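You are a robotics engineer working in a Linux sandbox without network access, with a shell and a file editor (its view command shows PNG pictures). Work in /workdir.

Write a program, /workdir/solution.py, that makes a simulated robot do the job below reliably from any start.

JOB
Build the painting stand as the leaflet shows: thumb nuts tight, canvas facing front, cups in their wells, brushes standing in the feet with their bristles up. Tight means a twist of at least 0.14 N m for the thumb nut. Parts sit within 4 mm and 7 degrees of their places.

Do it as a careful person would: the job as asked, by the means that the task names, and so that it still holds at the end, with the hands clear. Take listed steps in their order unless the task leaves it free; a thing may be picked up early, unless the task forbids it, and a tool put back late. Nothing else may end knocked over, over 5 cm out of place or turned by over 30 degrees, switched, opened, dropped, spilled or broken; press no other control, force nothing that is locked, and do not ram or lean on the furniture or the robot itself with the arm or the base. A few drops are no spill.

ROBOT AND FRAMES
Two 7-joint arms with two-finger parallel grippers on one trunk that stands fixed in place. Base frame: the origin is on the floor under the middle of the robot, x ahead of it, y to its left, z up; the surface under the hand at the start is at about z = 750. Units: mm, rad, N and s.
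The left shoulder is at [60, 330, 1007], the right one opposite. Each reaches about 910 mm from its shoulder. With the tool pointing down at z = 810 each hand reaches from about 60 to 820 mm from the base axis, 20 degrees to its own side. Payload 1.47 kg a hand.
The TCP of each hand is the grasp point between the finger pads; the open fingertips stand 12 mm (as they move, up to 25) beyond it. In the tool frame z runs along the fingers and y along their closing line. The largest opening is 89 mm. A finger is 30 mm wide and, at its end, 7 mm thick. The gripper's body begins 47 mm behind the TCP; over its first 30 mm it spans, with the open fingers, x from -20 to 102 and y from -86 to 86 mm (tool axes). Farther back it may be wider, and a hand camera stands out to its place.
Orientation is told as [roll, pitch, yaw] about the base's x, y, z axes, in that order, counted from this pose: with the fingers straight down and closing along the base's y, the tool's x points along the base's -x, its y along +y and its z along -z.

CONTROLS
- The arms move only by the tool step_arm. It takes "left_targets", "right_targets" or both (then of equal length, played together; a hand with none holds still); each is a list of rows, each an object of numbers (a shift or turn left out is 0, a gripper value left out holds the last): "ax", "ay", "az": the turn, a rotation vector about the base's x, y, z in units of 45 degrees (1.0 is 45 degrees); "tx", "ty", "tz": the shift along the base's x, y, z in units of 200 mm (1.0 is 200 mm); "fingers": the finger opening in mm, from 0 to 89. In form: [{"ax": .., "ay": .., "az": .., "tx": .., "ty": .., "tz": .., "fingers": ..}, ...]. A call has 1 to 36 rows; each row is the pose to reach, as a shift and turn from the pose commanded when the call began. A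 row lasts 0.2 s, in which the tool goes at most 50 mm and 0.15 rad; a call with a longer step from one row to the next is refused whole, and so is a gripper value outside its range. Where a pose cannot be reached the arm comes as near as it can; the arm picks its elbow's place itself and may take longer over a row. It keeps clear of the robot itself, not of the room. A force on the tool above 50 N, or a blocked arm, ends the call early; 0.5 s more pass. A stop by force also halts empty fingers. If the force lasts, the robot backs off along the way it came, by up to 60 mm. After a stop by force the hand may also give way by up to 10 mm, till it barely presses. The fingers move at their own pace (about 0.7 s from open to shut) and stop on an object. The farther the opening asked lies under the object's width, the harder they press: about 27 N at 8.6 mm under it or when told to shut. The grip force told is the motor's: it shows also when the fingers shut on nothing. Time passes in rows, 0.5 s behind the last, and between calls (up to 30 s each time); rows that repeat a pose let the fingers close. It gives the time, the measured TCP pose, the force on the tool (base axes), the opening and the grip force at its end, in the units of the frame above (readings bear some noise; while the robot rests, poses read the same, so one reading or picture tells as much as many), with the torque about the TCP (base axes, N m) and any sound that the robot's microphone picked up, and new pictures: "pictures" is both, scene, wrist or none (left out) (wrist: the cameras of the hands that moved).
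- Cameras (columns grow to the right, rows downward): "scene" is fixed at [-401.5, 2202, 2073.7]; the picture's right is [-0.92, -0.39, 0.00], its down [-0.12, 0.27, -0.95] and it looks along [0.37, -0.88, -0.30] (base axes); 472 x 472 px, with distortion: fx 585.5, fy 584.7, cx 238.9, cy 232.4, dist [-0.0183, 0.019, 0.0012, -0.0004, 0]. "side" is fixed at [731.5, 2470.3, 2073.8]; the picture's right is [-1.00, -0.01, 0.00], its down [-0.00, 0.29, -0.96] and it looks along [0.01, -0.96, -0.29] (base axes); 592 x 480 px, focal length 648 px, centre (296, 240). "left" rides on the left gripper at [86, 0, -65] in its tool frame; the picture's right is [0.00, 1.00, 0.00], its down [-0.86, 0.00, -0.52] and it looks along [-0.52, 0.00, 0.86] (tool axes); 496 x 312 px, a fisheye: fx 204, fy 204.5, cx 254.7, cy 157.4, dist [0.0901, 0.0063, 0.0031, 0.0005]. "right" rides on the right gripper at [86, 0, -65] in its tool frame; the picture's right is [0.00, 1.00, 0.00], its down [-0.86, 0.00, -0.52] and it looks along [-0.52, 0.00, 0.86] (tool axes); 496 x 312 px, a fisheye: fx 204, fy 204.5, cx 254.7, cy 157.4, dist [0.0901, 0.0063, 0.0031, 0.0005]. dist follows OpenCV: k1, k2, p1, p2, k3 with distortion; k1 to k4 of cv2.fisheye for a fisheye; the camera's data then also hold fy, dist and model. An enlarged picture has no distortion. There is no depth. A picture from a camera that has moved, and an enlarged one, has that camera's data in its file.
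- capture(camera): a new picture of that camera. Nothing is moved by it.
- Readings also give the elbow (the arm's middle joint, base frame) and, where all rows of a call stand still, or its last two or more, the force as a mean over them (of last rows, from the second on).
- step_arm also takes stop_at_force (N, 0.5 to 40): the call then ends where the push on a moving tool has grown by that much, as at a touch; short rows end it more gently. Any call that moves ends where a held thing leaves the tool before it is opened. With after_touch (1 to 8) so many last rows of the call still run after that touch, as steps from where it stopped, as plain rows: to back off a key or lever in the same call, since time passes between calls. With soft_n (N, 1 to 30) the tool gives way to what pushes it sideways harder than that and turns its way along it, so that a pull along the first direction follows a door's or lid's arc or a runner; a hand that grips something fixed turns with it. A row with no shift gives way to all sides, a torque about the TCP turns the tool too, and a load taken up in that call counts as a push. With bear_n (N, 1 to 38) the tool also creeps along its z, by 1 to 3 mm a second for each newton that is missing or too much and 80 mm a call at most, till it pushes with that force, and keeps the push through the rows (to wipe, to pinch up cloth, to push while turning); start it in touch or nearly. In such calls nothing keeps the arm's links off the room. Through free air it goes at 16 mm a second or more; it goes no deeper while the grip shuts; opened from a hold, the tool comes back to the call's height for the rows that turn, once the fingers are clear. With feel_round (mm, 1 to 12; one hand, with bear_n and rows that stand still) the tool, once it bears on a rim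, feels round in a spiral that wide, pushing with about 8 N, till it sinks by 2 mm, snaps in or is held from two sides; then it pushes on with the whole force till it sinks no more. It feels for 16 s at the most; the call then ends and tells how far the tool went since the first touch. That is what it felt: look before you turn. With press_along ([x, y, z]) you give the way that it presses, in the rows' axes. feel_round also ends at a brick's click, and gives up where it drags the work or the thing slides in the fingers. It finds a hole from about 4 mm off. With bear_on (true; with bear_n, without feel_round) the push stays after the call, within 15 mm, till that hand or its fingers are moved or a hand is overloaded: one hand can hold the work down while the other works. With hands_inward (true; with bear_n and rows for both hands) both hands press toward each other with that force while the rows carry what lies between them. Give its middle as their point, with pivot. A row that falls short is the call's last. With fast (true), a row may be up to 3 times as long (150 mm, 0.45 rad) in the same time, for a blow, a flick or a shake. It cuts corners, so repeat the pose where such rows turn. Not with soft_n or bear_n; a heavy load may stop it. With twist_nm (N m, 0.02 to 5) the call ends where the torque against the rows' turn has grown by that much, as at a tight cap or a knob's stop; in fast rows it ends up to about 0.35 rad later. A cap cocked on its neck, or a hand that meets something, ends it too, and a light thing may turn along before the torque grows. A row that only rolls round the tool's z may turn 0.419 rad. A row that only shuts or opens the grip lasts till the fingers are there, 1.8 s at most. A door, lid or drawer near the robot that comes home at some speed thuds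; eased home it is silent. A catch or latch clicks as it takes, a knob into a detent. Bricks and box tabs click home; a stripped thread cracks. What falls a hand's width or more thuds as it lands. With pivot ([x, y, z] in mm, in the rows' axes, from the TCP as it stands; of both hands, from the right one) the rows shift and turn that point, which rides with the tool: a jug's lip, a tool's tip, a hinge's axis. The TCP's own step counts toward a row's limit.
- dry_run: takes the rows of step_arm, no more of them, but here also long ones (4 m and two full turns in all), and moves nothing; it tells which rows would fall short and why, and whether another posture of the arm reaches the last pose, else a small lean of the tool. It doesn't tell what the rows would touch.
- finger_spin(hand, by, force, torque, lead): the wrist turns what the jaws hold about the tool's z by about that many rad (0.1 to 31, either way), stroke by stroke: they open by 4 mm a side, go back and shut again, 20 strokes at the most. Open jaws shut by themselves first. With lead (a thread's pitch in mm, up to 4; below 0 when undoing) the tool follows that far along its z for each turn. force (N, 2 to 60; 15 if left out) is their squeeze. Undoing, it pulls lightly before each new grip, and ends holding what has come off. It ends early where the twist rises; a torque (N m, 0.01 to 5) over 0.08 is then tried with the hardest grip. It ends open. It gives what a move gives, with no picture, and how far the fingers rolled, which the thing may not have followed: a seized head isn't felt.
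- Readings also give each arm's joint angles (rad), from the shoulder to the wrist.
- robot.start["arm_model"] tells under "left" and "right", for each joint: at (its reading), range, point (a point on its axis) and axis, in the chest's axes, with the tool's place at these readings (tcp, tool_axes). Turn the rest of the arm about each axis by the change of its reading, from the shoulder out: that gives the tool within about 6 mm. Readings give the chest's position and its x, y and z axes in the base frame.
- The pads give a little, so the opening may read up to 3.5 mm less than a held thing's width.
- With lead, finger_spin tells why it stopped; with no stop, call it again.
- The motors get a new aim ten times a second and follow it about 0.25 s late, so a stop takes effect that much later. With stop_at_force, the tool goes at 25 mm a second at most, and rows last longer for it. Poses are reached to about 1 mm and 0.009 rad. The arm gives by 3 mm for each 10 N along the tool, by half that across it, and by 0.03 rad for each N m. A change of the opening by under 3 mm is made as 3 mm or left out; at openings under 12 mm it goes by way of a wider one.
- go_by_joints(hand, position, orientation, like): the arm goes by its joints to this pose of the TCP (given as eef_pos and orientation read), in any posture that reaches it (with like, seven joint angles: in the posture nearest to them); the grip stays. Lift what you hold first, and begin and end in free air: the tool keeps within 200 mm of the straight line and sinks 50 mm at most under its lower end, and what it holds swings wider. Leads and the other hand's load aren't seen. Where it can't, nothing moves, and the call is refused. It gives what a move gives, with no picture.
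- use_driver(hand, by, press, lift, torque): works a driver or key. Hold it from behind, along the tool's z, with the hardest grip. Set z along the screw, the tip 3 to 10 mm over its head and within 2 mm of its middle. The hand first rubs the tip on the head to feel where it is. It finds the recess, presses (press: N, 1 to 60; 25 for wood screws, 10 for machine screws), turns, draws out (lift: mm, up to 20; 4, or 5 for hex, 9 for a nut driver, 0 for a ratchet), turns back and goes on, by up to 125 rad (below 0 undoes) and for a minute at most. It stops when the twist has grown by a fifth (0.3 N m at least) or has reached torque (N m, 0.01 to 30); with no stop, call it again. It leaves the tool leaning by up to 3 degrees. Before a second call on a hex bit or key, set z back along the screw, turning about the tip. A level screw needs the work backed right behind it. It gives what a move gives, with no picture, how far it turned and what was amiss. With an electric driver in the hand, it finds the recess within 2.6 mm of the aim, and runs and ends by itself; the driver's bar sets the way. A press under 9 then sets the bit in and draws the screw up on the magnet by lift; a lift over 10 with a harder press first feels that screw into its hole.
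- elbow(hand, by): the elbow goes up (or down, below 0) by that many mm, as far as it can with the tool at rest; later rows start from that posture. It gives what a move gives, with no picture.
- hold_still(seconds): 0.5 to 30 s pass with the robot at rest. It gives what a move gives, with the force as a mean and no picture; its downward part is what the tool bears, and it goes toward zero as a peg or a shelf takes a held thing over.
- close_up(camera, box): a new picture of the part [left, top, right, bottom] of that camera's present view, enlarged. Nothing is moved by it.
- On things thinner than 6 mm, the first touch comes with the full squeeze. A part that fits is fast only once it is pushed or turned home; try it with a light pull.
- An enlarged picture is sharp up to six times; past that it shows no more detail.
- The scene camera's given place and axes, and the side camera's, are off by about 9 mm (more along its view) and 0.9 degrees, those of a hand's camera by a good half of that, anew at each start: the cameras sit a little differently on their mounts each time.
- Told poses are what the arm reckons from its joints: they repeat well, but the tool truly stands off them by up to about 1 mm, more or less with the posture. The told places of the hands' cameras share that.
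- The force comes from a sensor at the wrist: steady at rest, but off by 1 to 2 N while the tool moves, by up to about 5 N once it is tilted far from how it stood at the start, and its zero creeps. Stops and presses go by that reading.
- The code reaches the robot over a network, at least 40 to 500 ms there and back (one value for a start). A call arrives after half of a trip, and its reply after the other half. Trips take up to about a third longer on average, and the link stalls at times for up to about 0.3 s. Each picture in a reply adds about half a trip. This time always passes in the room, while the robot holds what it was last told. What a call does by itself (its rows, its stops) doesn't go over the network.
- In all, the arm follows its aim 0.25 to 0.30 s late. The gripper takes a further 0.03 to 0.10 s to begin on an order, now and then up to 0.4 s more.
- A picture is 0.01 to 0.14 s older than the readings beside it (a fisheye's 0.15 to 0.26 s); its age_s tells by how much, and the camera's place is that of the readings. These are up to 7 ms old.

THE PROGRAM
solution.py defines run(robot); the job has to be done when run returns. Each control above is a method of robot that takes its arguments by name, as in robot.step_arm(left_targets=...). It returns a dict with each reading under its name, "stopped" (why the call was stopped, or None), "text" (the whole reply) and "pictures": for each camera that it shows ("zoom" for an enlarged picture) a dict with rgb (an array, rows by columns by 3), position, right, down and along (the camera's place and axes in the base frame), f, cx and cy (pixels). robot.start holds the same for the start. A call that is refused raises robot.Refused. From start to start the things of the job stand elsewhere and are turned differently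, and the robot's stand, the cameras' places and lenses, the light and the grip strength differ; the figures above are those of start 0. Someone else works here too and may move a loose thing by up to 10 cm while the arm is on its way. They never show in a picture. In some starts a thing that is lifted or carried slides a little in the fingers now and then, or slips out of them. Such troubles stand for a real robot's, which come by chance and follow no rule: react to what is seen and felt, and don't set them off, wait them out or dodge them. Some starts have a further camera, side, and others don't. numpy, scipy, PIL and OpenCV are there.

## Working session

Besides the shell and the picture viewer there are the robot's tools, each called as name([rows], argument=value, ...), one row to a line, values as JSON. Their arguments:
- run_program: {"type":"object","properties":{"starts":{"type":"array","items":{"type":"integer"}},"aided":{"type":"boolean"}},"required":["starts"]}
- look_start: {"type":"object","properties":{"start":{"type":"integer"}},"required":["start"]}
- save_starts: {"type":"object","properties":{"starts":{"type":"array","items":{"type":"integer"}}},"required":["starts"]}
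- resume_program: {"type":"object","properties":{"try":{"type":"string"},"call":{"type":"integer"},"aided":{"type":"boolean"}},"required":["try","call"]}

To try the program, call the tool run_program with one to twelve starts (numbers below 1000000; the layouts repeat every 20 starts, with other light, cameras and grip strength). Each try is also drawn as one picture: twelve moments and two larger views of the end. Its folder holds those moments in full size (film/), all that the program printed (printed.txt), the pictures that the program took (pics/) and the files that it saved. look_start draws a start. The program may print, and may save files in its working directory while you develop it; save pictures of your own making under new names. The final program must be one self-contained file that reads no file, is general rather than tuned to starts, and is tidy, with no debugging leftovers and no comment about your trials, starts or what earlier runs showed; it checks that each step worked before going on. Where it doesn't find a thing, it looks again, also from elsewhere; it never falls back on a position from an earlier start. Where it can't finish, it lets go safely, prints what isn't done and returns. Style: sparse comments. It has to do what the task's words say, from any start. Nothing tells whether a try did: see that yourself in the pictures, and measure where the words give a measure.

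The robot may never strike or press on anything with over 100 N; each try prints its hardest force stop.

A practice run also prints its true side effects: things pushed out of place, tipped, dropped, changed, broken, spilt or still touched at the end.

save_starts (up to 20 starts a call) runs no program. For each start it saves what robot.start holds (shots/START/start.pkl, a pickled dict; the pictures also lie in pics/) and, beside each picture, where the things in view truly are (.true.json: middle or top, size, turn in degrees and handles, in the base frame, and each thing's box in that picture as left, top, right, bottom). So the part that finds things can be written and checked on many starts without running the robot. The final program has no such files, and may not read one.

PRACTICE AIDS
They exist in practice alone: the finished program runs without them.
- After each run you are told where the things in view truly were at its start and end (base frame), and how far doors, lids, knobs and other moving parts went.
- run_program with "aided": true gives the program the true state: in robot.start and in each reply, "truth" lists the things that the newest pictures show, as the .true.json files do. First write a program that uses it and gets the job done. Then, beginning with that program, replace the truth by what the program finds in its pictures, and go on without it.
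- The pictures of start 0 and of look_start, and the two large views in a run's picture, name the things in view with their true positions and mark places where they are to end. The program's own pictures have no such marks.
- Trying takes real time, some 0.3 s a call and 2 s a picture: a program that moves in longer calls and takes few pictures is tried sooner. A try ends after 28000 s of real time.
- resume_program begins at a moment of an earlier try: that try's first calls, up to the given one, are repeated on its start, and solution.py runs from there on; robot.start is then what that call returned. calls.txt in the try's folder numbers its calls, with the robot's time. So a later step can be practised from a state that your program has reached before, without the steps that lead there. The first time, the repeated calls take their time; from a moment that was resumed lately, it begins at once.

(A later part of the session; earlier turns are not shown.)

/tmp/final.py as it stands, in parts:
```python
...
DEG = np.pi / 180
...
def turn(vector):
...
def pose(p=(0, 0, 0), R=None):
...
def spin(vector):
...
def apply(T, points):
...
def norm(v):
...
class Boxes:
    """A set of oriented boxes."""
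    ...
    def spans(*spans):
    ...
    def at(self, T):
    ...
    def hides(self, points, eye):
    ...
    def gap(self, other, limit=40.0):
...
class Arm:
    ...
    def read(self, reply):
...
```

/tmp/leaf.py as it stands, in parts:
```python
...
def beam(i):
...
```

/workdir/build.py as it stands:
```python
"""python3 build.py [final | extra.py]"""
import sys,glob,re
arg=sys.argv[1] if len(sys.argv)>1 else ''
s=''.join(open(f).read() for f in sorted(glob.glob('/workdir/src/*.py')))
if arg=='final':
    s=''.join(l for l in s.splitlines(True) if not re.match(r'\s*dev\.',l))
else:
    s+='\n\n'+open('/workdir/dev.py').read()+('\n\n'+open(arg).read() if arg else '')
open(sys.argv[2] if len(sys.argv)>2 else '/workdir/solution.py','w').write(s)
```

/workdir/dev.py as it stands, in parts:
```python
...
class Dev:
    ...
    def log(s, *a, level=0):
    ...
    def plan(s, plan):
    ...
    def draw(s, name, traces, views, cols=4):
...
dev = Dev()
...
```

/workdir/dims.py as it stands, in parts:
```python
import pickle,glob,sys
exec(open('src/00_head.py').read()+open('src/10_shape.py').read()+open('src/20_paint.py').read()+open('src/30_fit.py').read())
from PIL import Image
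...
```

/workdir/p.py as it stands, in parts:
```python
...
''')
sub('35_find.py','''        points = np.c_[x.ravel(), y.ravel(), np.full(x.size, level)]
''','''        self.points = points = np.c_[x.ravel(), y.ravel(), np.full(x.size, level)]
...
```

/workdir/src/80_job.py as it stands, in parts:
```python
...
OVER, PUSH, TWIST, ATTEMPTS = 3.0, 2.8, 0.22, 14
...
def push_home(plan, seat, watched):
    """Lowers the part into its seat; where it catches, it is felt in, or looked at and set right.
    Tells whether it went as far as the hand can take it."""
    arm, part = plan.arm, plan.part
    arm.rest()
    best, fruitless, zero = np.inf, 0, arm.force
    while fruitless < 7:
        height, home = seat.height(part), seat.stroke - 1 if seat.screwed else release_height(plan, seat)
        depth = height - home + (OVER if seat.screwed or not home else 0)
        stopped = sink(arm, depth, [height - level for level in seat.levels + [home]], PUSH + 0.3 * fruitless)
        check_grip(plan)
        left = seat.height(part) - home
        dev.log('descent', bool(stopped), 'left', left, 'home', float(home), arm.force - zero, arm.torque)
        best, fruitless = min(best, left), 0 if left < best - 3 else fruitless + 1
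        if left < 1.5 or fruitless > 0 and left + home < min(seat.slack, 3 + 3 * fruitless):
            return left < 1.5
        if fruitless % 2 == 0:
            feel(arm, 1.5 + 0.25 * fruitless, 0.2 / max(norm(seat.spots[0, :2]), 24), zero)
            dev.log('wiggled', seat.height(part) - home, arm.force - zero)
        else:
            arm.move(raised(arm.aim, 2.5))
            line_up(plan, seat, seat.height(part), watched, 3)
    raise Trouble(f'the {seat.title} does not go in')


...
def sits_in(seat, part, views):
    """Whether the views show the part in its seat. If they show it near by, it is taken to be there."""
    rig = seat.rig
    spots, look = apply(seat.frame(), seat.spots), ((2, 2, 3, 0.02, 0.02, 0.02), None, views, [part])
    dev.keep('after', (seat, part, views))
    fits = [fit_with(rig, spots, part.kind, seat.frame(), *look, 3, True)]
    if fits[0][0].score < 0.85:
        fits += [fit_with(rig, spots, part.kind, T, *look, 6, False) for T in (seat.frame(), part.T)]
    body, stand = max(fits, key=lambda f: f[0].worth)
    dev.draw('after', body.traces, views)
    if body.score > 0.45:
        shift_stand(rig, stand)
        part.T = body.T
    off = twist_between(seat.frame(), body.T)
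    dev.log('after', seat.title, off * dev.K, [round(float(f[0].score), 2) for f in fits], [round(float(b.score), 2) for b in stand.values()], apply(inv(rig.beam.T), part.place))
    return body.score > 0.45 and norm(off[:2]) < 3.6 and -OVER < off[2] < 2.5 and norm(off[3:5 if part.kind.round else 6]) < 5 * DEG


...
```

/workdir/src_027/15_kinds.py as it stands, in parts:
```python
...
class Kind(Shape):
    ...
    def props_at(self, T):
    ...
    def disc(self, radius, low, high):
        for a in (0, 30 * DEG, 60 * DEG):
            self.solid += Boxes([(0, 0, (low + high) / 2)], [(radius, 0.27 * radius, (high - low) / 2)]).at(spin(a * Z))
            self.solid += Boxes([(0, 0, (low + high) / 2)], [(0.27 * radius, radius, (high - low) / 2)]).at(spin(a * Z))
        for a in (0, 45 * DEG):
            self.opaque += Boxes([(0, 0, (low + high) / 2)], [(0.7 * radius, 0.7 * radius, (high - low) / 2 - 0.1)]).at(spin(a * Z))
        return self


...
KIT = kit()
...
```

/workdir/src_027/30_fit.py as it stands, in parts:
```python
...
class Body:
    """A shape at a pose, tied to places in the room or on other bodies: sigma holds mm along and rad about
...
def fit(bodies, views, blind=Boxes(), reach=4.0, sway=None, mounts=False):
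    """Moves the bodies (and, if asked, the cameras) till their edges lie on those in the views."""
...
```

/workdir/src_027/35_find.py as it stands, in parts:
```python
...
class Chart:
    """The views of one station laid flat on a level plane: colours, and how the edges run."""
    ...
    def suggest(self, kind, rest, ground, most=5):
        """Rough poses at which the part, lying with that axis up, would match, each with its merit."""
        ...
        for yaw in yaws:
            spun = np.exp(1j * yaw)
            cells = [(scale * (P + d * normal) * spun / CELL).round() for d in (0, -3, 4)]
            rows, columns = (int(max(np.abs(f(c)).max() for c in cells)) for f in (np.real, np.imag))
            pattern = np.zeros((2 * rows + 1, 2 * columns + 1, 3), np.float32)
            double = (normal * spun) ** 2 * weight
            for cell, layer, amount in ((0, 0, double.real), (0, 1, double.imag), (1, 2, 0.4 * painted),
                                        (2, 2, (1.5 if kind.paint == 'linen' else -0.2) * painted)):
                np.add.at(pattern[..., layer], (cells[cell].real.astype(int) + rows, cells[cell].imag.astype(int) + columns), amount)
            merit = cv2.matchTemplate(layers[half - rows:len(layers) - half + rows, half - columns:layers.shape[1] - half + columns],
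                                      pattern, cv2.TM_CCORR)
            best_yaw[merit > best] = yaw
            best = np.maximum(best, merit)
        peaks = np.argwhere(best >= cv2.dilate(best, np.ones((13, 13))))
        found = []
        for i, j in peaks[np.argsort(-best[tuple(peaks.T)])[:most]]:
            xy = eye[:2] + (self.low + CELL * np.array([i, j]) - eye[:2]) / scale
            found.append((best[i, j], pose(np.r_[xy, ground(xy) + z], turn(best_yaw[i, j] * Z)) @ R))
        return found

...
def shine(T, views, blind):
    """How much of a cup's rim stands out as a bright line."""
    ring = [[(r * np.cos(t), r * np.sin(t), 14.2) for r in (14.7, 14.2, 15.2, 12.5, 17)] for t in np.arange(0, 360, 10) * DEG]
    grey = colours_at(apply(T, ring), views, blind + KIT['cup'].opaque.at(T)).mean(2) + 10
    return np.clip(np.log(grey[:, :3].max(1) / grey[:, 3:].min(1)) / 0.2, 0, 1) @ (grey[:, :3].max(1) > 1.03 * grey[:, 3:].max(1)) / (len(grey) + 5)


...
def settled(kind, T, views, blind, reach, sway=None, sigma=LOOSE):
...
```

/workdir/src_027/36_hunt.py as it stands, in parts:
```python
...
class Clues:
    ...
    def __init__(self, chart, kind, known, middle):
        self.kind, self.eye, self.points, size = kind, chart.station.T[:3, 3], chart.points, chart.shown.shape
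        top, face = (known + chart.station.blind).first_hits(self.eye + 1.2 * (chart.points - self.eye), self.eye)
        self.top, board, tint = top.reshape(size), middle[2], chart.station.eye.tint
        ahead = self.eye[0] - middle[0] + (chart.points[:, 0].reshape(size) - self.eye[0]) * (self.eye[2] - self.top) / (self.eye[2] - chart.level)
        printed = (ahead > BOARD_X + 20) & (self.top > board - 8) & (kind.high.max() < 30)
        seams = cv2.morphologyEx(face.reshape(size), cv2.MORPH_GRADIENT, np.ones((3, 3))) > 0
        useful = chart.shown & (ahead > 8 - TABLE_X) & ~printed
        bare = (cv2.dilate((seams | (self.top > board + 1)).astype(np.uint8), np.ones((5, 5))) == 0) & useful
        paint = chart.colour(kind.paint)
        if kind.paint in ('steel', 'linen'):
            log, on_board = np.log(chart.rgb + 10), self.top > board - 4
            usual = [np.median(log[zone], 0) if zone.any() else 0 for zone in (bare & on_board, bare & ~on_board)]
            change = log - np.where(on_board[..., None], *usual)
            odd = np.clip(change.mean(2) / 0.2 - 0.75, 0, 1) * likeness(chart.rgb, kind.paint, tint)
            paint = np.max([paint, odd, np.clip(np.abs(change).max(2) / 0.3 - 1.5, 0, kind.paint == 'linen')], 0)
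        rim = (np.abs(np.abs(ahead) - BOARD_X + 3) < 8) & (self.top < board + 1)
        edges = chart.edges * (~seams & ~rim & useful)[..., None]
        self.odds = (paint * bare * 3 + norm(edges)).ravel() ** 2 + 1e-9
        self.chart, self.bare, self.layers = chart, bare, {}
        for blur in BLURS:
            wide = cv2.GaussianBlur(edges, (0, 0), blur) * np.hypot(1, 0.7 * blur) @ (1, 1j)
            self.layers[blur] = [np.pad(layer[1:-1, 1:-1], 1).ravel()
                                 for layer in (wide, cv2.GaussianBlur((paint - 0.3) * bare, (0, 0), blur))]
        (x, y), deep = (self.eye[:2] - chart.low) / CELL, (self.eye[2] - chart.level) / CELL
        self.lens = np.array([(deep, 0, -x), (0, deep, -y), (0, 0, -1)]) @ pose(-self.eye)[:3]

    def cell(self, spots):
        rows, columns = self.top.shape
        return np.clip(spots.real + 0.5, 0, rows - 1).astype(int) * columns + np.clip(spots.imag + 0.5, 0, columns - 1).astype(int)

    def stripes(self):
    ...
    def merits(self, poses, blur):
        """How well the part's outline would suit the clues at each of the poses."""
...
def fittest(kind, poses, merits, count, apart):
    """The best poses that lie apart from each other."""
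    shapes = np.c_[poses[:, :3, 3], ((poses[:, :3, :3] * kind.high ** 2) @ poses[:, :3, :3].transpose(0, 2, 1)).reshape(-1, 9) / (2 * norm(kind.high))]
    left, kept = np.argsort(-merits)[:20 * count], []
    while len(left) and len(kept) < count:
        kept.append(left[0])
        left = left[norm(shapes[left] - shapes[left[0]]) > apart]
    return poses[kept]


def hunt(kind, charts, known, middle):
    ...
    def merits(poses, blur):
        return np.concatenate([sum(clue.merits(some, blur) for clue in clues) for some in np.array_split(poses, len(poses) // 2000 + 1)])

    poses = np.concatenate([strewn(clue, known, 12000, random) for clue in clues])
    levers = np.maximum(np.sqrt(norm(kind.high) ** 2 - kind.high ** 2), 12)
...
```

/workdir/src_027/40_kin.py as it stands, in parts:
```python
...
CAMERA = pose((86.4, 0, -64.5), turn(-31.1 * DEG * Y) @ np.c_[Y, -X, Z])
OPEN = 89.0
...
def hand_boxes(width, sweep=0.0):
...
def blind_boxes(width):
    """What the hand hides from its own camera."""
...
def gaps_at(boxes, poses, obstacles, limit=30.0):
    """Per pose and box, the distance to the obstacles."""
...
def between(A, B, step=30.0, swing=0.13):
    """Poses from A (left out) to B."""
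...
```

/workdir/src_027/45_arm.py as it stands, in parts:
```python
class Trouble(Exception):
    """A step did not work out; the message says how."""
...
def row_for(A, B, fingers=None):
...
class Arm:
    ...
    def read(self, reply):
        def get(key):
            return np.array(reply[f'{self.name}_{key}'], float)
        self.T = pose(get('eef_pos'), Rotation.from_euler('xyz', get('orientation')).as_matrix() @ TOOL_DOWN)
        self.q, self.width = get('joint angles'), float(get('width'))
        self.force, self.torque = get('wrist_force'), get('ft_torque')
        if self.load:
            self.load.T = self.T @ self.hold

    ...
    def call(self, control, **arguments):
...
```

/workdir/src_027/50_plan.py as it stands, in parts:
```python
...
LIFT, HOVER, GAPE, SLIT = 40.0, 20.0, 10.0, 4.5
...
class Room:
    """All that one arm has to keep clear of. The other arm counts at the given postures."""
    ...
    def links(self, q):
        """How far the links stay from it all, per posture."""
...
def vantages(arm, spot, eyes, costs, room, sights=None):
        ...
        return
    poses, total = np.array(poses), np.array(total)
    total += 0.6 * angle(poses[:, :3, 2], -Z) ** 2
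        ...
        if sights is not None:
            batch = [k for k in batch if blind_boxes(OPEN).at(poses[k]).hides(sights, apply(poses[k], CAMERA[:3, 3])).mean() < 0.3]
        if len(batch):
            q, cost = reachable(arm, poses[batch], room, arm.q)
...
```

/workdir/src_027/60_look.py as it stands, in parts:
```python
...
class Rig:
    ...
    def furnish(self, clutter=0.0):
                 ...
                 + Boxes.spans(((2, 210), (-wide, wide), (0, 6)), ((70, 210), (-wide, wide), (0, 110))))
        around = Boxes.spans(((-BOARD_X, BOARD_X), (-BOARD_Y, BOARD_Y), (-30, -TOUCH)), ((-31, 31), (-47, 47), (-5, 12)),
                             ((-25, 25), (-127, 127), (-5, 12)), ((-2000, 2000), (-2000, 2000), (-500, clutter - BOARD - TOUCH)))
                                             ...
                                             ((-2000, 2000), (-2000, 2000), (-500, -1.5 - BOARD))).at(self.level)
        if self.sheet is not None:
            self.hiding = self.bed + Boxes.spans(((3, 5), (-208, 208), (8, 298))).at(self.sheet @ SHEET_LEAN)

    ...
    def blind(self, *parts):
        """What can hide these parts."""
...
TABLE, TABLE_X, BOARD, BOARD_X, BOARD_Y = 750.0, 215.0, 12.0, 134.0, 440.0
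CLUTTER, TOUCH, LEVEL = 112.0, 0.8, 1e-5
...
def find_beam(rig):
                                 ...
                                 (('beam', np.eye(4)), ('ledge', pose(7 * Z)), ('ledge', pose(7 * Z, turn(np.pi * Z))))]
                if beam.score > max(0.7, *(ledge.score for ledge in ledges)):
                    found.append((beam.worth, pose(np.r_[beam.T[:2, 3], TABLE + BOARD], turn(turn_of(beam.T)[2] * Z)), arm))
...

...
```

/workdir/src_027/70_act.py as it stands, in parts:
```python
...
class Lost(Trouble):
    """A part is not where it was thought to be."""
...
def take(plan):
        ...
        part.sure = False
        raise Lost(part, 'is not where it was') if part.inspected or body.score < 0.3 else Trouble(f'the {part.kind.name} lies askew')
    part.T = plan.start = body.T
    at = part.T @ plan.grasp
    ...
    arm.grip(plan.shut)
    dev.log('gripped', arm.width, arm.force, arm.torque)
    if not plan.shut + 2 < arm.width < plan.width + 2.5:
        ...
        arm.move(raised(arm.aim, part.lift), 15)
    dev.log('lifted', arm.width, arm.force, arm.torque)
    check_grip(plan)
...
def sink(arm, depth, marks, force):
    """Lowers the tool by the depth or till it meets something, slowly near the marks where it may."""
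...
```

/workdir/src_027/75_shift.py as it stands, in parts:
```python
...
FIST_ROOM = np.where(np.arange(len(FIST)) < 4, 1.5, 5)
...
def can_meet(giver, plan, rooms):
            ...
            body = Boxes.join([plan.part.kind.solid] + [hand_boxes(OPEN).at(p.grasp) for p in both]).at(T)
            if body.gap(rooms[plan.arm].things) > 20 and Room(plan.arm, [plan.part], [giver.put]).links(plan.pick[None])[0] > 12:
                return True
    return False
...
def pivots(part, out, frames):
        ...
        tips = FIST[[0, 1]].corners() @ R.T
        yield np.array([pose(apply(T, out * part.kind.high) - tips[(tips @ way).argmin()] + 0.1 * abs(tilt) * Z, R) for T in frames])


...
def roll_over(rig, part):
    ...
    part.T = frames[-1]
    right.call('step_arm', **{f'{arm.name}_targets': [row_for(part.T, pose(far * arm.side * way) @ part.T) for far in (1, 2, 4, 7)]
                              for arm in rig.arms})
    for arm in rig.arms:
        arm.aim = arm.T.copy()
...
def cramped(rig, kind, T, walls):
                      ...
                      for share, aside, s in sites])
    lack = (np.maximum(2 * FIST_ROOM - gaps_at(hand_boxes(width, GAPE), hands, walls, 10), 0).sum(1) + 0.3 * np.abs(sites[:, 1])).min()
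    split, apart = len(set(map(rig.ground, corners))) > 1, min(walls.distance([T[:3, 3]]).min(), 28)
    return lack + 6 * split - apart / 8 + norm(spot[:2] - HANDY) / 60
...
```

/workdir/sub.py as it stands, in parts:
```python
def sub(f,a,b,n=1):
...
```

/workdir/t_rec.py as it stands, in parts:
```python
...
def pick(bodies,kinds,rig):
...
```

```bash
cd /workdir && cat > lint.py <<'EOF'
import ast,sys,re,collections
src=open(sys.argv[1]).read();tree=ast.parse(src)
loads=collections.Counter(n.id for n in ast.walk(tree) if isinstance(n,ast.Name) and isinstance(n.ctx,ast.Load))
attrs=collections.Counter(n.attr for n in ast.walk(tree) if isinstance(n,ast.Attribute) and isinstance(n.ctx,ast.Load))
for f in ast.walk(tree):
    if isinstance(f,ast.FunctionDef):
        st={n.id for n in ast.walk(f) if isinstance(n,ast.Name) and isinstance(n.ctx,ast.Store)}|{a.arg for a in f.args.args}
        ld={n.id for n in ast.walk(f) if isinstance(n,ast.Name) and isinstance(n.ctx,ast.Load)}
        un=[x for x in st-ld if x not in('_','self')]
        if un: print('unused in',f.name,un)
        if not loads[f.name] and not attrs[f.name] and not f.name.startswith('__') and f.name!='run': print('unused def',f.name)
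for n in tree.body:
    if isinstance(n,ast.Assign):
        for t in ast.walk(n):
            if isinstance(t,ast.Name) and isinstance(t.ctx,ast.Store) and not loads[t.id] and t.id!='_': print('unused global',t.id)
    if isinstance(n,(ast.Import,ast.ImportFrom)):
        for a in n.names:
            if not loads[a.asname or a.name]: print('unused import',a.name)
for a in {n.attr for n in ast.walk(tree) if isinstance(n,ast.Attribute) and isinstance(n.ctx,ast.Store)}:
    if not attrs[a]: print('unused attr',a)
names=[n.name for n in tree.body if isinstance(n,(ast.FunctionDef,ast.ClassDef))]
print('dups',[n for n,c in collections.Counter(names).items() if c>1])
import builtins
defined=set(names)|set(dir(builtins))|{n.id for n in ast.walk(tree) if isinstance(n,ast.Name) and isinstance(n.ctx,ast.Store)}|{a.arg for a in ast.walk(tree) if isinstance(a,ast.arg)}|{n.name for n in ast.walk(tree) if isinstance(n,(ast.FunctionDef,ast.ExceptHandler))}|{a.asname or a.name for n in ast.walk(tree) if isinstance(n,(ast.Import,ast.ImportFrom)) for a in n.names}
print('undefined',[x for x in loads if x not in defined])
for i,l in enumerate(src.splitlines(),1):
    if len(l)>128: print(i,len(l),l.strip()[:60])
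EOF
python3 build.py final /tmp/final.py && python3 lint.py /tmp/final.py; grep -n "traces" /tmp/final.py; grep -n "#" /tmp/final.py
```

```text
unused in calibrate ['traces']
unused in push_home ['stopped']
unused attr traces
unused attr torque
dups []
undefined []
340 132 self.opaque += Boxes([(0, 0, (low + high) / 2)], [(0.7 * rad
738 133 np.add.at(pattern[..., layer], (cells[cell].real.astype(int)
739 133 merit = cv2.matchTemplate(layers[half - rows:len(layers) - h
806 148 return np.clip(np.log(grey[:, :3].max(1) / grey[:, 3:].min(1
998 147 ahead = self.eye[0] - middle[0] + (chart.points[:, 0].reshap
1023 131 return np.clip(spots.real + 0.5, 0, rows - 1).astype(int) * 
1081 151 shapes = np.c_[poses[:, :3, 3], ((poses[:, :3, :3] * kind.hi
1094 137 return np.concatenate([sum(clue.merits(some, blur) for clue 
1128 129 ((-15.5, 15.5), (min(w + 1, 30), w + 22), (tip - 68, tip - 3
1551 131 batch = [k for k in batch if blind_boxes(OPEN).at(poses[k]).
1777 129 ((-25, 25), (-127, 127), (-5, 12)), ((-2000, 2000), (-2000, 
1778 133 trunk = Boxes.spans(((-80, 60), (-70, 70), (700, 1560)), *[(
1780 134 jig = [span for s in (-1, 1) for span in (((s * 25, s * 30),
1858 135 for _, T in Chart([view], TABLE + BOARD + 14, (250, -400), (
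1860 129 beam, *ledges = [settled(KIT[name], T @ F, [view], Boxes(), 
2074 134 raise Lost(part, 'is not where it was') if part.inspected or
2365 129 if body.gap(rooms[plan.arm].things) > 20 and Room(plan.arm, 
2404 133 yield np.array([pose(apply(T, out * part.kind.high) - tips[(
2462 131 right.call('step_arm', **{f'{arm.name}_targets': [row_for(pa
2516 135 lack = (np.maximum(2 * FIST_ROOM - gaps_at(hand_boxes(width,
2769 132 return body.score > 0.45 and norm(off[:2]) < 3.6 and -OVER <
517:        self.flat, self.traces = False, []
603:        traces = []
606:            traces += [Trace(body, v, others + v.station.blind, stage) for v in views]
607:        traces = [t for t in traces if len(t.P)]
618:            for t in traces:
648:        rate(body, [t for t in traces if t.body is body])
649:    return traces
652:def rate(body, traces):
655:    if traces:
657:                                         .max(1), 1) for t in traces])
658:        kind, weight = np.concatenate([t.kind for t in traces]), np.concatenate([t.weight for t in traces])
825:    body.traces = fit([body], views, blind + kind.props_at(T), reach, sway) if views else []
1893:    traces = fit([body], views, rig.blind(beam), 1.5, (0.4, 0.001), True)
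2071:    body.traces = fit([body], views, rig.blind(part) + other_hand + part.kind.props_at(plan.start), 5)
2145:    body.traces = fit([body, *stand.values()], views, blind, 1.3 if firmly else reach, SWAY)
23:# ---------------------------------------------------------------- geometry
175:# ---------------------------------------------------------------- shapes
426:# Colours as log(R/G), log(G/B) under white light, and their spreads.
451:# ---------------------------------------------------------------- pictures and fitting
626:                # The last column stands for blur and rounding, which make a thing look a little fat or thin.
665:# ---------------------------------------------------------------- finding parts in pictures
976:# ---------------------------------------------------------------- parts that lie in any odd way
1112:# ---------------------------------------------------------------- arms
1382:# ---------------------------------------------------------------- planning
1757:# ---------------------------------------------------------------- looking
2032:# ---------------------------------------------------------------- handling
2278:# ---------------------------------------------------------------- parts that lie awkwardly
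2597:# ---------------------------------------------------------------- the job
```

```bash
cd /workdir && cat src/10_shape.py src/20_paint.py src/40_kin.py
```

```text
# ---------------------------------------------------------------- shapes

BEVEL = 0.5


class Shape:
    """What a part fills (boxes) and shows (edges), in its own frame."""

    def __init__(self, paint, step=2.5):
        self.paint, self.step = paint, step
        self.solid = Boxes()
        self.opaque = Boxes()
        self.rows = []
        self.tubes = []

    def fill(self, *spans):
        self.solid += Boxes.spans(*spans)
        self.opaque += Boxes.spans(*spans).grown(-0.15)
        return self

    def edge(self, a, b, n1, n2, depth, hole=False, count=None):
        a, b = np.array(a, float), np.array(b, float)
        length = norm(b - a)
        count = count or int(np.clip(round(length / self.step), 5, 48))
        margin = min(1.0, 0.2 * length) / length
        weight = 1.5 if hole else np.sqrt(length / count / self.step)
        for t in np.linspace(margin, 1 - margin, count):
            self.rows.append(np.r_[a + t * (b - a), (b - a) / length, n1, n2, depth, hole, weight])

    def prism(self, outline, axis, low, high, sides=True):
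        """Edges of a counter-clockwise outline drawn out along an axis."""
        u, v, w = np.roll(np.eye(3), -axis - 1, 0)
        points = [a * u + b * v for a, b in outline]
        for before, a, b in zip(points[-1:] + points, points, points[1:] + points[:1]):
            normal, previous = unit(cross(b - a, w)), unit(cross(a - before, w))
            for level, cap in ((low, -w), (high, w)):
                self.edge(a + level * w, b + level * w, cap, normal, high - low)
            if sides and cross(previous, normal) @ w > 0:
                self.edge(a + low * w, a + high * w, previous, normal, min(norm(b - a), norm(a - before)))
        return self

    def slab(self, x, y, z):
        self.prism([(x[0], y[0]), (x[1], y[0]), (x[1], y[1]), (x[0], y[1])], 2, *z)
        return self.fill((x, y, z))

    def slot(self, x, y, size, *levels):
        """Rims of a rectangular hole; a level is (z, the side that the face looks to)."""
        a, b = size[0] / 2, size[1] / 2
        for z, side in levels:
            for s in (-1, 1):
                self.edge((x + s * a, y - b, z), (x + s * a, y + b, z), side * Z, -s * X, 99, True)
                self.edge((x - a, y + s * b, z), (x + a, y + s * b, z), side * Z, -s * Y, 99, True)
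        return self

    def ring(self, x, y, radius, *levels, hole=True, depth=99, count=20):
        for z, side in levels:
            for t in np.arange(count) * 2 * np.pi / count:
                out = np.array([np.cos(t), np.sin(t), 0])
                self.rows.append(np.r_[np.array([x, y, z]) + radius * out, cross(Z, out), side * Z,
                                       -out if hole else out, depth, hole, 1.5 if hole else 1.0])
        return self

    def band(self, z, radius, side=1):
        """The line round a rod at which its paint ends."""
        for t in np.arange(0, 360, 15) * DEG:
            out = np.array([np.cos(t), np.sin(t), 0])
            self.rows.append(np.r_[radius * out + z * Z, cross(Z, out), out, 5 * side * Z, 99, True, 1.0])
        return self

    def tube(self, low, high, radius, top=None, painted=True):
        self.tubes.append((low, high, radius, radius if top is None else top, painted))
        return self

    def done(self):
        self.table = np.array(self.rows).reshape(-1, 15)
        corners = self.solid.corners()
        self.low, self.high = corners.min(0), corners.max(0)
        points = np.random.default_rng(0).uniform(self.low, self.high, (400, 3))
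        self.core = points[self.opaque.distance(points).min(1) == 0][:80]
        return self

    def scaled(self, scale):
        shape = copy.copy(self)
        shape.table = np.c_[self.table[:, :3] * scale, self.table[:, 3:]]
        shape.opaque = Boxes(self.opaque.centre * scale, self.opaque.half * scale)
        return shape

    def seen_from(self, eye, focal):
        """Edge points facing the eye: places, tangents, outward sides, weights, and
        kinds (0 outline, 1 crease, 2 rim of a hole, 3 outline of another colour)."""
        t = self.table
        way = eye - t[:, :3]
        far = norm(way)
        f1, f2 = (way * t[:, 6:9]).sum(1) / far, (way * t[:, 9:12]).sum(1) / far
        hole = t[:, 13] > 0
        crease = (np.minimum(f1, f2) > 0) & ~hole
        narrow = np.minimum(f1, f2) * t[:, 12] * focal / far < 5
        keep = np.where(hole, f1 > 0.15, (np.maximum(f1, f2) > 0) & ~(crease & narrow))
        kind = np.where(hole, 2, crease * 1)
        out = t[:, 6:9] + t[:, 9:12]
        graze = unit(cross(way, t[:, 3:6]))
        graze = np.where(crease[:, None], unit(out), graze * np.sign((graze * out).sum(1))[:, None])
        P = t[:, :3] + BEVEL * (graze - out) * ~hole[:, None]
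        parts = [(P[keep], t[keep, 3:6], out[keep], t[keep, 14], kind[keep])]
        reach = np.hypot(eye[0], eye[1])
        for low, high, r0, r1, painted in self.tubes:
            if reach > 1.5 * r0:
                s = np.linspace(0.08, 0.92, int(np.clip((high - low) / self.step * 1.5, 4, 30)))
                for side in (-1, 1):
                    t = np.arctan2(eye[1], eye[0]) + side * np.arccos(r0 / reach)
                    out = np.array([np.cos(t), np.sin(t), 0])
                    a, b = r0 * out + low * Z, r1 * out + high * Z
                    ones = np.ones((len(s), 1))
                    parts.append((a + s[:, None] * (b - a), ones * unit(b - a), ones * out, ones[:, 0],
                                  np.full(len(s), 0 if painted else 3)))
        P, tangent, out, weight, kind = (np.concatenate(c) for c in zip(*parts))
        keep = ~self.opaque.hides(P + 0.4 * out, eye)
        return P[keep], tangent[keep], out[keep], weight[keep], kind[keep]


# Colours as log(R/G), log(G/B) under white light, and their spreads.
PAINTS = {'beech': (0.30, 0.43, 0.09, 0.16), 'cherry': (0.57, 0.52, 0.14, 0.2), 'walnut': (0.38, 0.24, 0.14, 0.15),
          'brass': (0.25, 1.0, 0.14, 0.4), 'red': (1.1, 0.0, 0.5, 0.3), 'steel': (0.0, 0.02, 0.15, 0.22),
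          'linen': (0.03, 0.03, 0.13, 0.18)}


def chroma(rgb, tint):
    log = np.log(rgb + 4.0)
    return log[..., 0] - log[..., 1] - tint[0], log[..., 1] - log[..., 2] - tint[1]


def sky_blue(rgb, tint):
    return np.clip((-0.07 - chroma(rgb, tint)[1]) / 0.12, 0, 1)


def likeness(rgb, paint, tint, spread=1.0):
    u, v = chroma(rgb, tint)
    u0, v0, du, dv = np.multiply(PAINTS[paint], (1, 1, spread, spread))
    if paint == 'linen':
        v = np.maximum(v, v0)
    burnt = np.clip((rgb[..., 0] - 235) / 15, 0, 1)
    u, v = np.maximum(u, burnt * u0), np.where(burnt > 0, np.maximum(v, np.minimum(v0, 0.5 * burnt * v0 + 2 * v)), v)
    return 1 / (1 + (((u - u0) / du) ** 2 + ((v - v0) / dv) ** 2) ** 2 / 4)


# ---------------------------------------------------------------- arms

TOOL_DOWN = np.diag([-1.0, 1.0, -1.0])
CAMERA = pose((86.4, 0, -64.5), turn(-31.1 * DEG * Y) @ np.c_[Y, -X, Z])
OPEN = 89.0


def tip_of(width):
    """How far the fingertips stand beyond the TCP; they swing on links of 55 mm."""
    return 12 + np.sqrt(55 ** 2 - (width / 2 - 9) ** 2) - 42


def finger_boxes(width, sweep=0.0):
    """The fingers at that opening, with all that they sweep as they open farther by so much."""
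    tip, pad, w = tip_of(np.clip(18, width, width + sweep)), width / 2, (width + sweep) / 2
    spans = [((-15.5, 15.5), (pad, w + 7.5), (tip - 10, tip)), ((-15.5, 15.5), (pad, w + 14), (tip - 39, tip - 9)),
             ((-15.5, 15.5), (min(w + 1, 30), w + 22), (tip - 68, tip - 39)), ((-9, 9), (w + 10, w + 43), (tip - 100, tip - 54))]
    return Boxes.spans(*[(x, (side * y[0], side * y[1]), z) for x, y, z in spans for side in (-1, 1)])


PALM = (Boxes.spans(((-27, 27), (-52, 52), (-90, -46)), ((-37, 37), (-50, 56), (-175, -90)),
                    ((-57, -30), (-17, 17), (-118, -81)))
        + Boxes([(0, 0, -15)], [(13, 13, 13)]).at(CAMERA) + Boxes([(58, 0, -106)], [(34, 6, 6)], [turn(-32 * DEG * Y)]))


def hand_boxes(width, sweep=0.0):
    return finger_boxes(width, sweep) + PALM


def blind_boxes(width):
    """What the hand hides from its own camera."""
    return finger_boxes(width).grown(0.5) + PALM[[0]]


def placed(boxes, poses):
    """The boxes at each of many poses."""
    R = poses[:, :3, :3]
    return Boxes(boxes.centre @ R.transpose(0, 2, 1) + poses[:, None, :3, 3], np.tile(boxes.half, (len(poses), 1)),
                 (R[:, None] @ boxes.axes).reshape(-1, 3, 3))


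def gaps_at(boxes, poses, obstacles, limit=30.0):
    """Per pose and box, the distance to the obstacles."""
    return np.concatenate([placed(boxes, poses[i:i + 100]).gaps(obstacles, limit) for i in range(0, len(poses), 100)]
                          + [np.zeros(0)]).reshape(len(poses), len(boxes))


class Chain:
    """Kinematics of one arm, for many postures at once."""

    RADII = np.array([65, 65, 65, 65, 72, 66, 58, 56, 56, 58, 62, 68, 56, 44, 42, 42.0])
    EASY = np.array([0.7, -0.3, -0.3, 2.0, 0.0, 1.3, 0.0])

    def __init__(self, model, chest):
        self.at = np.array(model['at'])
        self.low, self.high = np.array(model['range']).T
        self.low[5], self.high[5], self.high[3] = max(self.low[5], -1.3), min(self.high[5], 2.6), min(self.high[3], 2.95)
        self.point = apply(chest, model['point'])
        self.axis = unit(model['axis']) @ chest[:3, :3].T
        self.home = chest @ pose(model['tcp'], np.array(model['tool_axes']).T)
        self.skew = cross(np.eye(3)[None], self.axis[:, None])

    def forward(self, q):
        d = (np.atleast_2d(q) - self.at)[..., None, None]
        turns = np.eye(3) + np.sin(d) * self.skew + (1 - np.cos(d)) * (self.skew @ self.skew)
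        R, t = np.tile(np.eye(3), (len(d), 1, 1)), np.zeros((len(d), 3))
        points, axes = np.empty((2, len(d), 7, 3))
        for j in range(7):
            points[:, j], axes[:, j] = R @ self.point[j] + t, R @ self.axis[j]
            R = R @ turns[:, j]
            t = points[:, j] - R @ self.point[j]
        T = np.tile(np.eye(4), (len(d), 1, 1))
        T[:, :3, :3], T[:, :3, 3] = R @ self.home[:3, :3], R @ self.home[:3, 3] + t
        return T, points, axes

    def spheres(self, q):
        """Tool poses, and the centres of spheres that cover the links."""
        T, p, a = self.forward(q)
        shoulder, upper, elbow, wrist = p[:, 0], p[:, 2], p[:, 3], p[:, 4]
        fore = wrist + a[:, 4] * ((elbow - wrist) * a[:, 4]).sum(1, keepdims=True)
        back = [T[:, :3, 3] - d * T[:, :3, 2] for d in (255, 220, 190)]
        return T, np.stack([shoulder + s * (upper - shoulder) for s in (0, 0.3, 0.6, 0.9)] + [elbow]
                           + [fore + s * (wrist - fore) for s in np.linspace(0, 1, 7)] + [(wrist + back[0]) / 2] + back, 1)

    def jacobian(self, q):
        T, p, a = self.forward(q)
        return T, np.concatenate([cross(a, T[:, None, :3, 3] - p) / 300, a], 2).transpose(0, 2, 1)

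    def solve(self, goals, q, steps=30, ease=0.0):
        """Postures for the goals, from q on by least motion; ease also relaxes them."""
        q = np.array(q, float)
        for step in range(steps + 1):
            T, J = self.jacobian(q)
            error = np.c_[(goals[:, :3, 3] - T[:, :3, 3]) / 300,
                          Rotation.from_matrix(goals[:, :3, :3] @ T[:, :3, :3].transpose(0, 2, 1)).as_rotvec()]
            if step == steps or (not ease and norm(error).max() < 1e-3):
                break
            drift = np.zeros_like(q)
            if ease and step < steps - 4:
                drift = np.clip(-ease * (self.strain(q + 1e-4, False) - self.strain(q, False)) / 1e-4, -0.2, 0.2)
            rest = error - (J @ drift[..., None])[..., 0]
            change = drift + (J.transpose(0, 2, 1) @ np.linalg.solve(
                J @ J.transpose(0, 2, 1) + 2e-3 * np.eye(6), rest[..., None]))[..., 0]
            q = np.clip(q + change / np.maximum(np.abs(change).max(1, keepdims=True) / 0.5, 1), self.low, self.high)
        return q, norm(error) < 4e-3

    def strain(self, q, total=True):
        room = np.minimum(q - self.low, self.high - q)
        each = 3 * np.exp(-room / 0.18) + (q - self.EASY) ** 2 * (0.06, 0.1, 0.1, 0.03, 0.04, 0.05, 0)
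        return each.sum(-1) if total else each

    def postures(self, goals, near):
        """Several postures for each goal, with their costs."""
        seeds = [near] + [np.r_[arm, wrist, roll] for arm in ((0.7, -0.3, -0.3, 2.0), (0.0, 0.6, -0.9, 1.6))
                          for wrist in ((0, 1.3), (1.3, 1.0), (-1.3, 1.0), (0, -0.5)) for roll in (-1.7, 1.7)]
        q, ok = self.solve(np.repeat(goals, len(seeds), 0), np.tile(seeds, (len(goals), 1)), 32, 0.6)
        agility = np.linalg.svd(self.jacobian(q)[1], compute_uv=False)[:, -1]
        cost = np.where(ok, self.strain(q) + np.maximum(0.3 / (agility + 0.01) - 1.2, 0), np.inf)
        return q.reshape(len(goals), -1, 7), cost.reshape(len(goals), -1)

    def follow(self, poses, q):
        """The postures that rows through these poses would lead to from each q, and whether they do."""
        path, good = [], np.ones(len(q), bool)
        for T in poses:
            q, ok = self.solve(np.broadcast_to(T, (len(q), 4, 4)), q, 8)
            good &= ok & (np.minimum(q - self.low, self.high - q).min(1) > 0.1)
            path.append(q)
        return np.stack(path, 1), good


def between(A, B, step=30.0, swing=0.13):
    """Poses from A (left out) to B."""
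    twist = twist_between(A, B)
    count = int(max(np.ceil(norm(twist[:3]) / step), np.ceil(norm(twist[3:]) / swing), 1))
    return [nudged(A, twist * (k + 1) / count) for k in range(count)]


def through(poses, step=30.0):
    return [T for A, B in zip(poses, poses[1:]) for T in between(A, B, step)]


def raised(T, by):
    return pose(by * Z) @ T
```

```bash
cd /workdir && cat > e.py <<'EOF'
from sub import *
# the traces were only kept for drawing
sub('30_fit.py', "        self.flat, self.traces = False, []\n", "        self.flat = False\n")
sub('30_fit.py', "        rate(body, [t for t in traces if t.body is body])\n    return traces\n", "        rate(body, [t for t in traces if t.body is body])\n")
sub('35_find.py', "    body.traces = fit([body], views, blind + kind.props_at(T), reach, sway) if views else []\n",
    "    if views:\n        fit([body], views, blind + kind.props_at(T), reach, sway)\n")
sub('60_look.py', "    traces = fit([body], views, rig.blind(beam), 1.5, (0.4, 0.001), True)\n    dev.draw('calibrate', traces, views)",
    "    fit([body], views, rig.blind(beam), 1.5, (0.4, 0.001), True)\n    dev.draw('calibrate', body.traces, views)")
sub('70_act.py', "    body.traces = fit([body], views, rig.blind(part) + other_hand", "    fit([body], views, rig.blind(part) + other_hand")
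sub('70_act.py', "    body.traces = fit([body, *stand.values()]", "    fit([body, *stand.values()]")
sub('80_job.py', "        stopped = sink(arm, depth,", "        sink(arm, depth,")
sub('80_job.py', "dev.log('descent', bool(stopped), 'left', left, 'home', float(home), arm.force - zero, arm.torque)",
    "dev.log('descent', True, 'left', left, 'home', float(home), arm.force - zero)")
sub('45_arm.py', "        self.q, self.width = get('joint angles'), float(get('width'))\n        self.force, self.torque = get('wrist_force'), get('ft_torque')\n",
    "        self.q, self.width, self.force = get('joint angles'), float(get('width')), get('wrist_force')\n")
sub('70_act.py', "dev.log('gripped', arm.width, arm.force, arm.torque)", "dev.log('gripped', arm.width, arm.force)")
sub('70_act.py', "dev.log('lifted', arm.width, arm.force, arm.torque)", "dev.log('lifted', arm.width, arm.force)")

# long lines
sub('15_kinds.py', '''        for a in (0, 30 * DEG, 60 * DEG):
            self.solid += Boxes([(0, 0, (low + high) / 2)], [(radius, 0.27 * radius, (high - low) / 2)]).at(spin(a * Z))
            self.solid += Boxes([(0, 0, (low + high) / 2)], [(0.27 * radius, radius, (high - low) / 2)]).at(spin(a * Z))
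        for a in (0, 45 * DEG):
            self.opaque += Boxes([(0, 0, (low + high) / 2)], [(0.7 * radius, 0.7 * radius, (high - low) / 2 - 0.1)]).at(spin(a * Z))
''', '''        middle, half = (low + high) / 2 * Z, (high - low) / 2
        for a in (0, 30 * DEG, 60 * DEG):
            self.solid += Boxes(middle, (radius, 0.27 * radius, half)).at(spin(a * Z))
            self.solid += Boxes(middle, (0.27 * radius, radius, half)).at(spin(a * Z))
        for a in (0, 45 * DEG):
            self.opaque += Boxes(middle, (0.7 * radius, 0.7 * radius, half - 0.1)).at(spin(a * Z))
''')
sub('35_find.py', '''                np.add.at(pattern[..., layer], (cells[cell].real.astype(int) + rows, cells[cell].imag.astype(int) + columns), amount)
            merit = cv2.matchTemplate(layers[half - rows:len(layers) - half + rows, half - columns:layers.shape[1] - half + columns],
                                      pattern, cv2.TM_CCORR)
''', '''                i, j = cells[cell].real.astype(int), cells[cell].imag.astype(int)
                np.add.at(pattern[..., layer], (i + rows, j + columns), amount)
            window = layers[half - rows:len(layers) - half + rows, half - columns:layers.shape[1] - half + columns]
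            merit = cv2.matchTemplate(window, pattern, cv2.TM_CCORR)
''')
sub('35_find.py', '''    return np.clip(np.log(grey[:, :3].max(1) / grey[:, 3:].min(1)) / 0.2, 0, 1) @ (grey[:, :3].max(1) > 1.03 * grey[:, 3:].max(1)) / (len(grey) + 5)
''', '''    rim, beside = grey[:, :3].max(1), grey[:, 3:]
    return np.clip(np.log(rim / beside.min(1)) / 0.2, 0, 1) @ (rim > 1.03 * beside.max(1)) / (len(grey) + 5)
''')
sub('36_hunt.py', '''        ahead = self.eye[0] - middle[0] + (chart.points[:, 0].reshape(size) - self.eye[0]) * (self.eye[2] - self.top) / (self.eye[2] - chart.level)
''', '''        share = (self.eye[2] - self.top) / (self.eye[2] - chart.level)
        ahead = self.eye[0] - middle[0] + share * (chart.points[:, 0].reshape(size) - self.eye[0])
''')
sub('36_hunt.py', '''        return np.clip(spots.real + 0.5, 0, rows - 1).astype(int) * columns + np.clip(spots.imag + 0.5, 0, columns - 1).astype(int)
''', '''        return (np.clip(spots.real + 0.5, 0, rows - 1).astype(int) * columns
                + np.clip(spots.imag + 0.5, 0, columns - 1).astype(int))
''')
sub('36_hunt.py', '''    shapes = np.c_[poses[:, :3, 3], ((poses[:, :3, :3] * kind.high ** 2) @ poses[:, :3, :3].transpose(0, 2, 1)).reshape(-1, 9) / (2 * norm(kind.high))]
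''', '''    spreads = (poses[:, :3, :3] * kind.high ** 2) @ poses[:, :3, :3].transpose(0, 2, 1)
    shapes = np.c_[poses[:, :3, 3], spreads.reshape(-1, 9) / (2 * norm(kind.high))]
''')
sub('36_hunt.py', '''        return np.concatenate([sum(clue.merits(some, blur) for clue in clues) for some in np.array_split(poses, len(poses) // 2000 + 1)])
''', '''        return np.concatenate([sum(clue.merits(some, blur) for clue in clues)
                               for some in np.array_split(poses, len(poses) // 2000 + 1)])
''')
sub('40_kin.py', '''    spans = [((-15.5, 15.5), (pad, w + 7.5), (tip - 10, tip)), ((-15.5, 15.5), (pad, w + 14), (tip - 39, tip - 9)),
             ((-15.5, 15.5), (min(w + 1, 30), w + 22), (tip - 68, tip - 39)), ((-9, 9), (w + 10, w + 43), (tip - 100, tip - 54))]
''', '''    spans = [((-15.5, 15.5), (pad, w + 7.5), (tip - 10, tip)),
             ((-15.5, 15.5), (pad, w + 14), (tip - 39, tip - 9)),
             ((-15.5, 15.5), (min(w + 1, 30), w + 22), (tip - 68, tip - 39)),
             ((-9, 9), (w + 10, w + 43), (tip - 100, tip - 54))]
''')
sub('50_plan.py', '''            batch = [k for k in batch if blind_boxes(OPEN).at(poses[k]).hides(sights, apply(poses[k], CAMERA[:3, 3])).mean() < 0.3]
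''', '''            batch = [k for k in batch
                     if blind_boxes(OPEN).at(poses[k]).hides(sights, apply(poses[k], CAMERA[:3, 3])).mean() < 0.3]
''')
between('60_look.py', "        around = Boxes.spans(((-BOARD_X", "        if self.sheet is not None:\n            self.hiding", '''        bench = Boxes.spans(((-BOARD_X, BOARD_X), (-BOARD_Y, BOARD_Y), (-30, -TOUCH)),
                            ((-31, 31), (-47, 47), (-5, 12)), ((-25, 25), (-127, 127), (-5, 12)),
                            ((-2000, 2000), (-2000, 2000), (-500, clutter - BOARD - TOUCH)))
        trunk = Boxes.spans(((-80, 60), (-70, 70), (700, 1560)),
                            *[((-10, 130), (y - 70, y + 70), (700, 1000)) for y in (-330, 330)])
        self.fixed = bench.at(self.level) + easel.at(sheet) + trunk
        jig = [span for s in (-1, 1)
               for span in (((s * 25, s * 30), (-45, 45), (-5, 11)), ((-24, 24), (s * 121, s * 126), (-5, 11)))]
        self.bed = self.hiding = Boxes.spans(*jig, ((1 - BOARD_X, BOARD_X - 1), (1 - BOARD_Y, BOARD_Y - 1), (-30, -1.5)),
                                             ((-2000, 2000), (-2000, 2000), (-500, -1.5 - BOARD))).at(self.level)
''')
between('60_look.py', "            for _, T in Chart([view], TABLE", "                if beam.score > max(0.7", '''            chart = Chart([view], TABLE + BOARD + 14, (250, -400), (850, 400))
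            for _, T in chart.suggest(KIT['beam'], Z, lambda _: TABLE + BOARD, 4):
                T = T @ spin(np.pi * Z) if T[0, 0] < 0 else T
                guesses = ('beam', np.eye(4)), ('ledge', pose(7 * Z)), ('ledge', pose(7 * Z, turn(np.pi * Z)))
                beam, *ledges = [settled(KIT[name], T @ F, [view], Boxes(), 9, None, (12, 12, 2, 0.01, 0.01, 0.1))
                                 for name, F in guesses]
''')
sub('70_act.py', '''        raise Lost(part, 'is not where it was') if part.inspected or body.score < 0.3 else Trouble(f'the {part.kind.name} lies askew')
''', '''        if part.inspected or body.score < 0.3:
            raise Lost(part, 'is not where it was')
        raise Trouble(f'the {part.kind.name} lies askew')
''')
sub('75_shift.py', '''            if body.gap(rooms[plan.arm].things) > 20 and Room(plan.arm, [plan.part], [giver.put]).links(plan.pick[None])[0] > 12:
''', '''            room = Room(plan.arm, [plan.part], [giver.put])
            if body.gap(room.things) > 20 and room.links(plan.pick[None])[0] > 12:
''')
sub('75_shift.py', '''        yield np.array([pose(apply(T, out * part.kind.high) - tips[(tips @ way).argmin()] + 0.1 * abs(tilt) * Z, R) for T in frames])
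''', '''        corner = tips[(tips @ way).argmin()] - 0.1 * abs(tilt) * Z
        yield np.array([pose(apply(T, out * part.kind.high) - corner, R) for T in frames])
''')
sub('75_shift.py', '''    right.call('step_arm', **{f'{arm.name}_targets': [row_for(part.T, pose(far * arm.side * way) @ part.T) for far in (1, 2, 4, 7)]
                              for arm in rig.arms})
''', '''    apart = {f'{arm.name}_targets': [row_for(part.T, pose(far * arm.side * way) @ part.T) for far in (1, 2, 4, 7)]
             for arm in rig.arms}
    right.call('step_arm', **apart)
''')
sub('75_shift.py', '''    lack = (np.maximum(2 * FIST_ROOM - gaps_at(hand_boxes(width, GAPE), hands, walls, 10), 0).sum(1) + 0.3 * np.abs(sites[:, 1])).min()
''', '''    gaps = gaps_at(hand_boxes(width, GAPE), hands, walls, 10)
    lack = (np.maximum(2 * FIST_ROOM - gaps, 0).sum(1) + 0.3 * np.abs(sites[:, 1])).min()
''')
sub('80_job.py', '''    return body.score > 0.45 and norm(off[:2]) < 3.6 and -OVER < off[2] < 2.5 and norm(off[3:5 if part.kind.round else 6]) < 5 * DEG
''', '''    lean = norm(off[3:5 if part.kind.round else 6])
    return body.score > 0.45 and norm(off[:2]) < 3.6 and -OVER < off[2] < 2.5 and lean < 5 * DEG
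''')
EOF
PYTHONPATH=. python3 e.py; cat >> dev.py <<'EOF'

Body.traces = ()
_rate = rate
def rate(body, traces):
    body.traces = traces
    _rate(body, traces)
EOF
python3 build.py final /tmp/final.py && python3 lint.py /tmp/final.py; awk 'length($0)>120' /tmp/final.py | wc -l; cat fake.py | head -70
```

```text
dups []
undefined []
31
"""Kinematic dry run of the whole job, without vision."""
exec(open('/workdir/off.py').read())
import time
def load_rig(i):
    f='/workdir/rigs/rig%d.pkl'%i
    if not os.path.exists(f):
        os.makedirs('/workdir/rigs',exist_ok=True)
        rig,sights=dev.load(sorted(glob.glob(f'/workdir/runs/0[1-9][0-9]_start{i}/k00[6-9]*_survey.pkl'))[0])
        rig.beam.T=rig.beam.home=pose(rig.beam.place,turn(turn_of(rig.beam.T)[2]*Z));rig.furnish();rig.props=Boxes();rig.parts=[rig.beam];rig.beam.hosts=[]
        for b in recognise(STOCK,sights,rig):
            p=Part(b.shape,b.T);p.found_at(b);p.sure=True;rig.parts.append(p)
            if b.flat and apply(b.T, p.kind.solid.corners())[:, 2].min() > rig.middle[2] + p.kind.perch - 3: rig.props+=p.kind.props_at(p.T)
        os.chdir('/tmp');dev.file='x';dev.keep('r%d'%i,rig);dev.file=None;os.system('mv k0000_r%d.pkl %s'%(i,f));os.chdir('/workdir')
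    rig=dev.load(f)
    if rig.sheet is None:
        sights=dev.load(sorted(glob.glob(f'/workdir/runs/0[1-9][0-9]_start{i}/k0[01]*_survey.pkl'))[0])[1];rig.furnish()
        rig.sheet=place_of_sheet(sights[0][3:]+sights[2][3:],rig.level@pose((175,50,-BOARD)))[0]
        lg=dev.file;os.chdir('/tmp');dev.file='x';dev.keep('r%d'%i,rig);dev.file=lg;os.system('mv k0000_r%d.pkl %s'%(i,f));os.chdir('/workdir')
    for a in rig.arms: a.station=None
    rig.furnish()
    return rig
notes=[]
def stub():
    def sync(a):
        if a.load: a.load.T=a.T@a.hold
    def rows(a,poses,fingers=None,**o):
        for T in poses:
            q,ok=a.chain.solve(T[None],a.q[None],12);a.q=q[0]
            if not ok[0]: notes.append('UNREACH');break
        a.T=poses[-1].copy() if len(poses) else a.T;a.aim=a.T.copy();sync(a)
        if fingers is not None: a.width=([p.width for p in G['plans'] if p.arm is a and p.shut==fingers]+[fingers])[0]
    def swing(a,q): a.q=q;a.T=a.chain.forward(q)[0][0];a.aim=a.T.copy();sync(a)
    def call(a,control,**k):
        for arm in a.rig.arms:
          T0=arm.T.copy()
          for r in k[arm.name+'_targets']:
            tw=np.r_[[r[x]*200 for x in('tx','ty','tz')],[r[x]*45*DEG for x in('ax','ay','az')]]
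            c=pose(a.rig.arms[1].T[:3,3]+k['pivot']) if 'pivot' in k and arm is a.rig.arms[0] else c if 'pivot' in k else T0
            rows(arm,[nudged(c,tw)@inv(c)@T0])
        return {'stopped':None}
    Arm.call=call
    Arm.rows,Arm.swing,Arm.rest,Arm.close_ups=rows,swing,lambda a,s=0:0,lambda a,*g:[]
    def fit_(bodies,*a,**k):
        for b in bodies: b.score,b.count,b.worth=1.,100.,45.
        return []
    G=globals();G['plans']=[]
    t0=G['take']
    def take_(p): G['plans']=[p]+G['plans'][:1];return t0(p)
    def tighten_(plan,seat): park(plan.arm.other);plan.arm.move(seat.frame()@inv(plan.arm.hold));return True
    def sits(seat,part,views): part.T=seat.frame();return True
    def set_down_(plan):
        travel(plan.arm,plan.put);plan.arm.move(plan.goal@inv(plan.arm.hold));let_go(plan);plan.part.flat=plan.part.sure=True
    def inspect_(rig,part):
        close_looks(rig,part);part.sure=True
        if not part.flat and apply(part.T,part.kind.solid.corners())[:,2].min()<rig.middle[2]+3 and np.abs(part.T[2,:3]).max()>0.99: part.T=laid_flat(part.kind,part.T,rig.ground(part.place))
        return True
    w0=G['watch']
    def watch_(*a):
        r=w0(*a)
        if not r: notes.append('unwatched')
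        return r
    G['ATTEMPTS']=6
    def recover_(seat,plan,trouble,r=recover):
        if 'can not be gripped' in str(trouble): raise trouble
        r(seat,plan,trouble)
    G.update(recover=recover_,fit=fit_,take=take_,tighten=tighten_,sits_in=sits,measure=lambda *a:True,set_down=set_down_,inspect=inspect_,watch=watch_,OVER=0,print=lambda *a,**k:None)
    def log(*a,level=0):
        if a[0]=='plan': notes.append(a[2][0].upper()+('-'+a[3][:3] if a[3]!='direct' else '')+'%.0f'%a[5]+(' tip%s z%s x%s'%(a[7],a[13].round(1),a[15].round(1)) if os.environ.get('V') else ''))
        if a[0] in('push','roll'): notes.append(a[0]+(str(a[5].round()[:2]) if a[0]=='push' else str(a[3].round())))
        if a[0] in('TROUBLE','STOPPED'): notes.append('<%s>'%a[-1])
```

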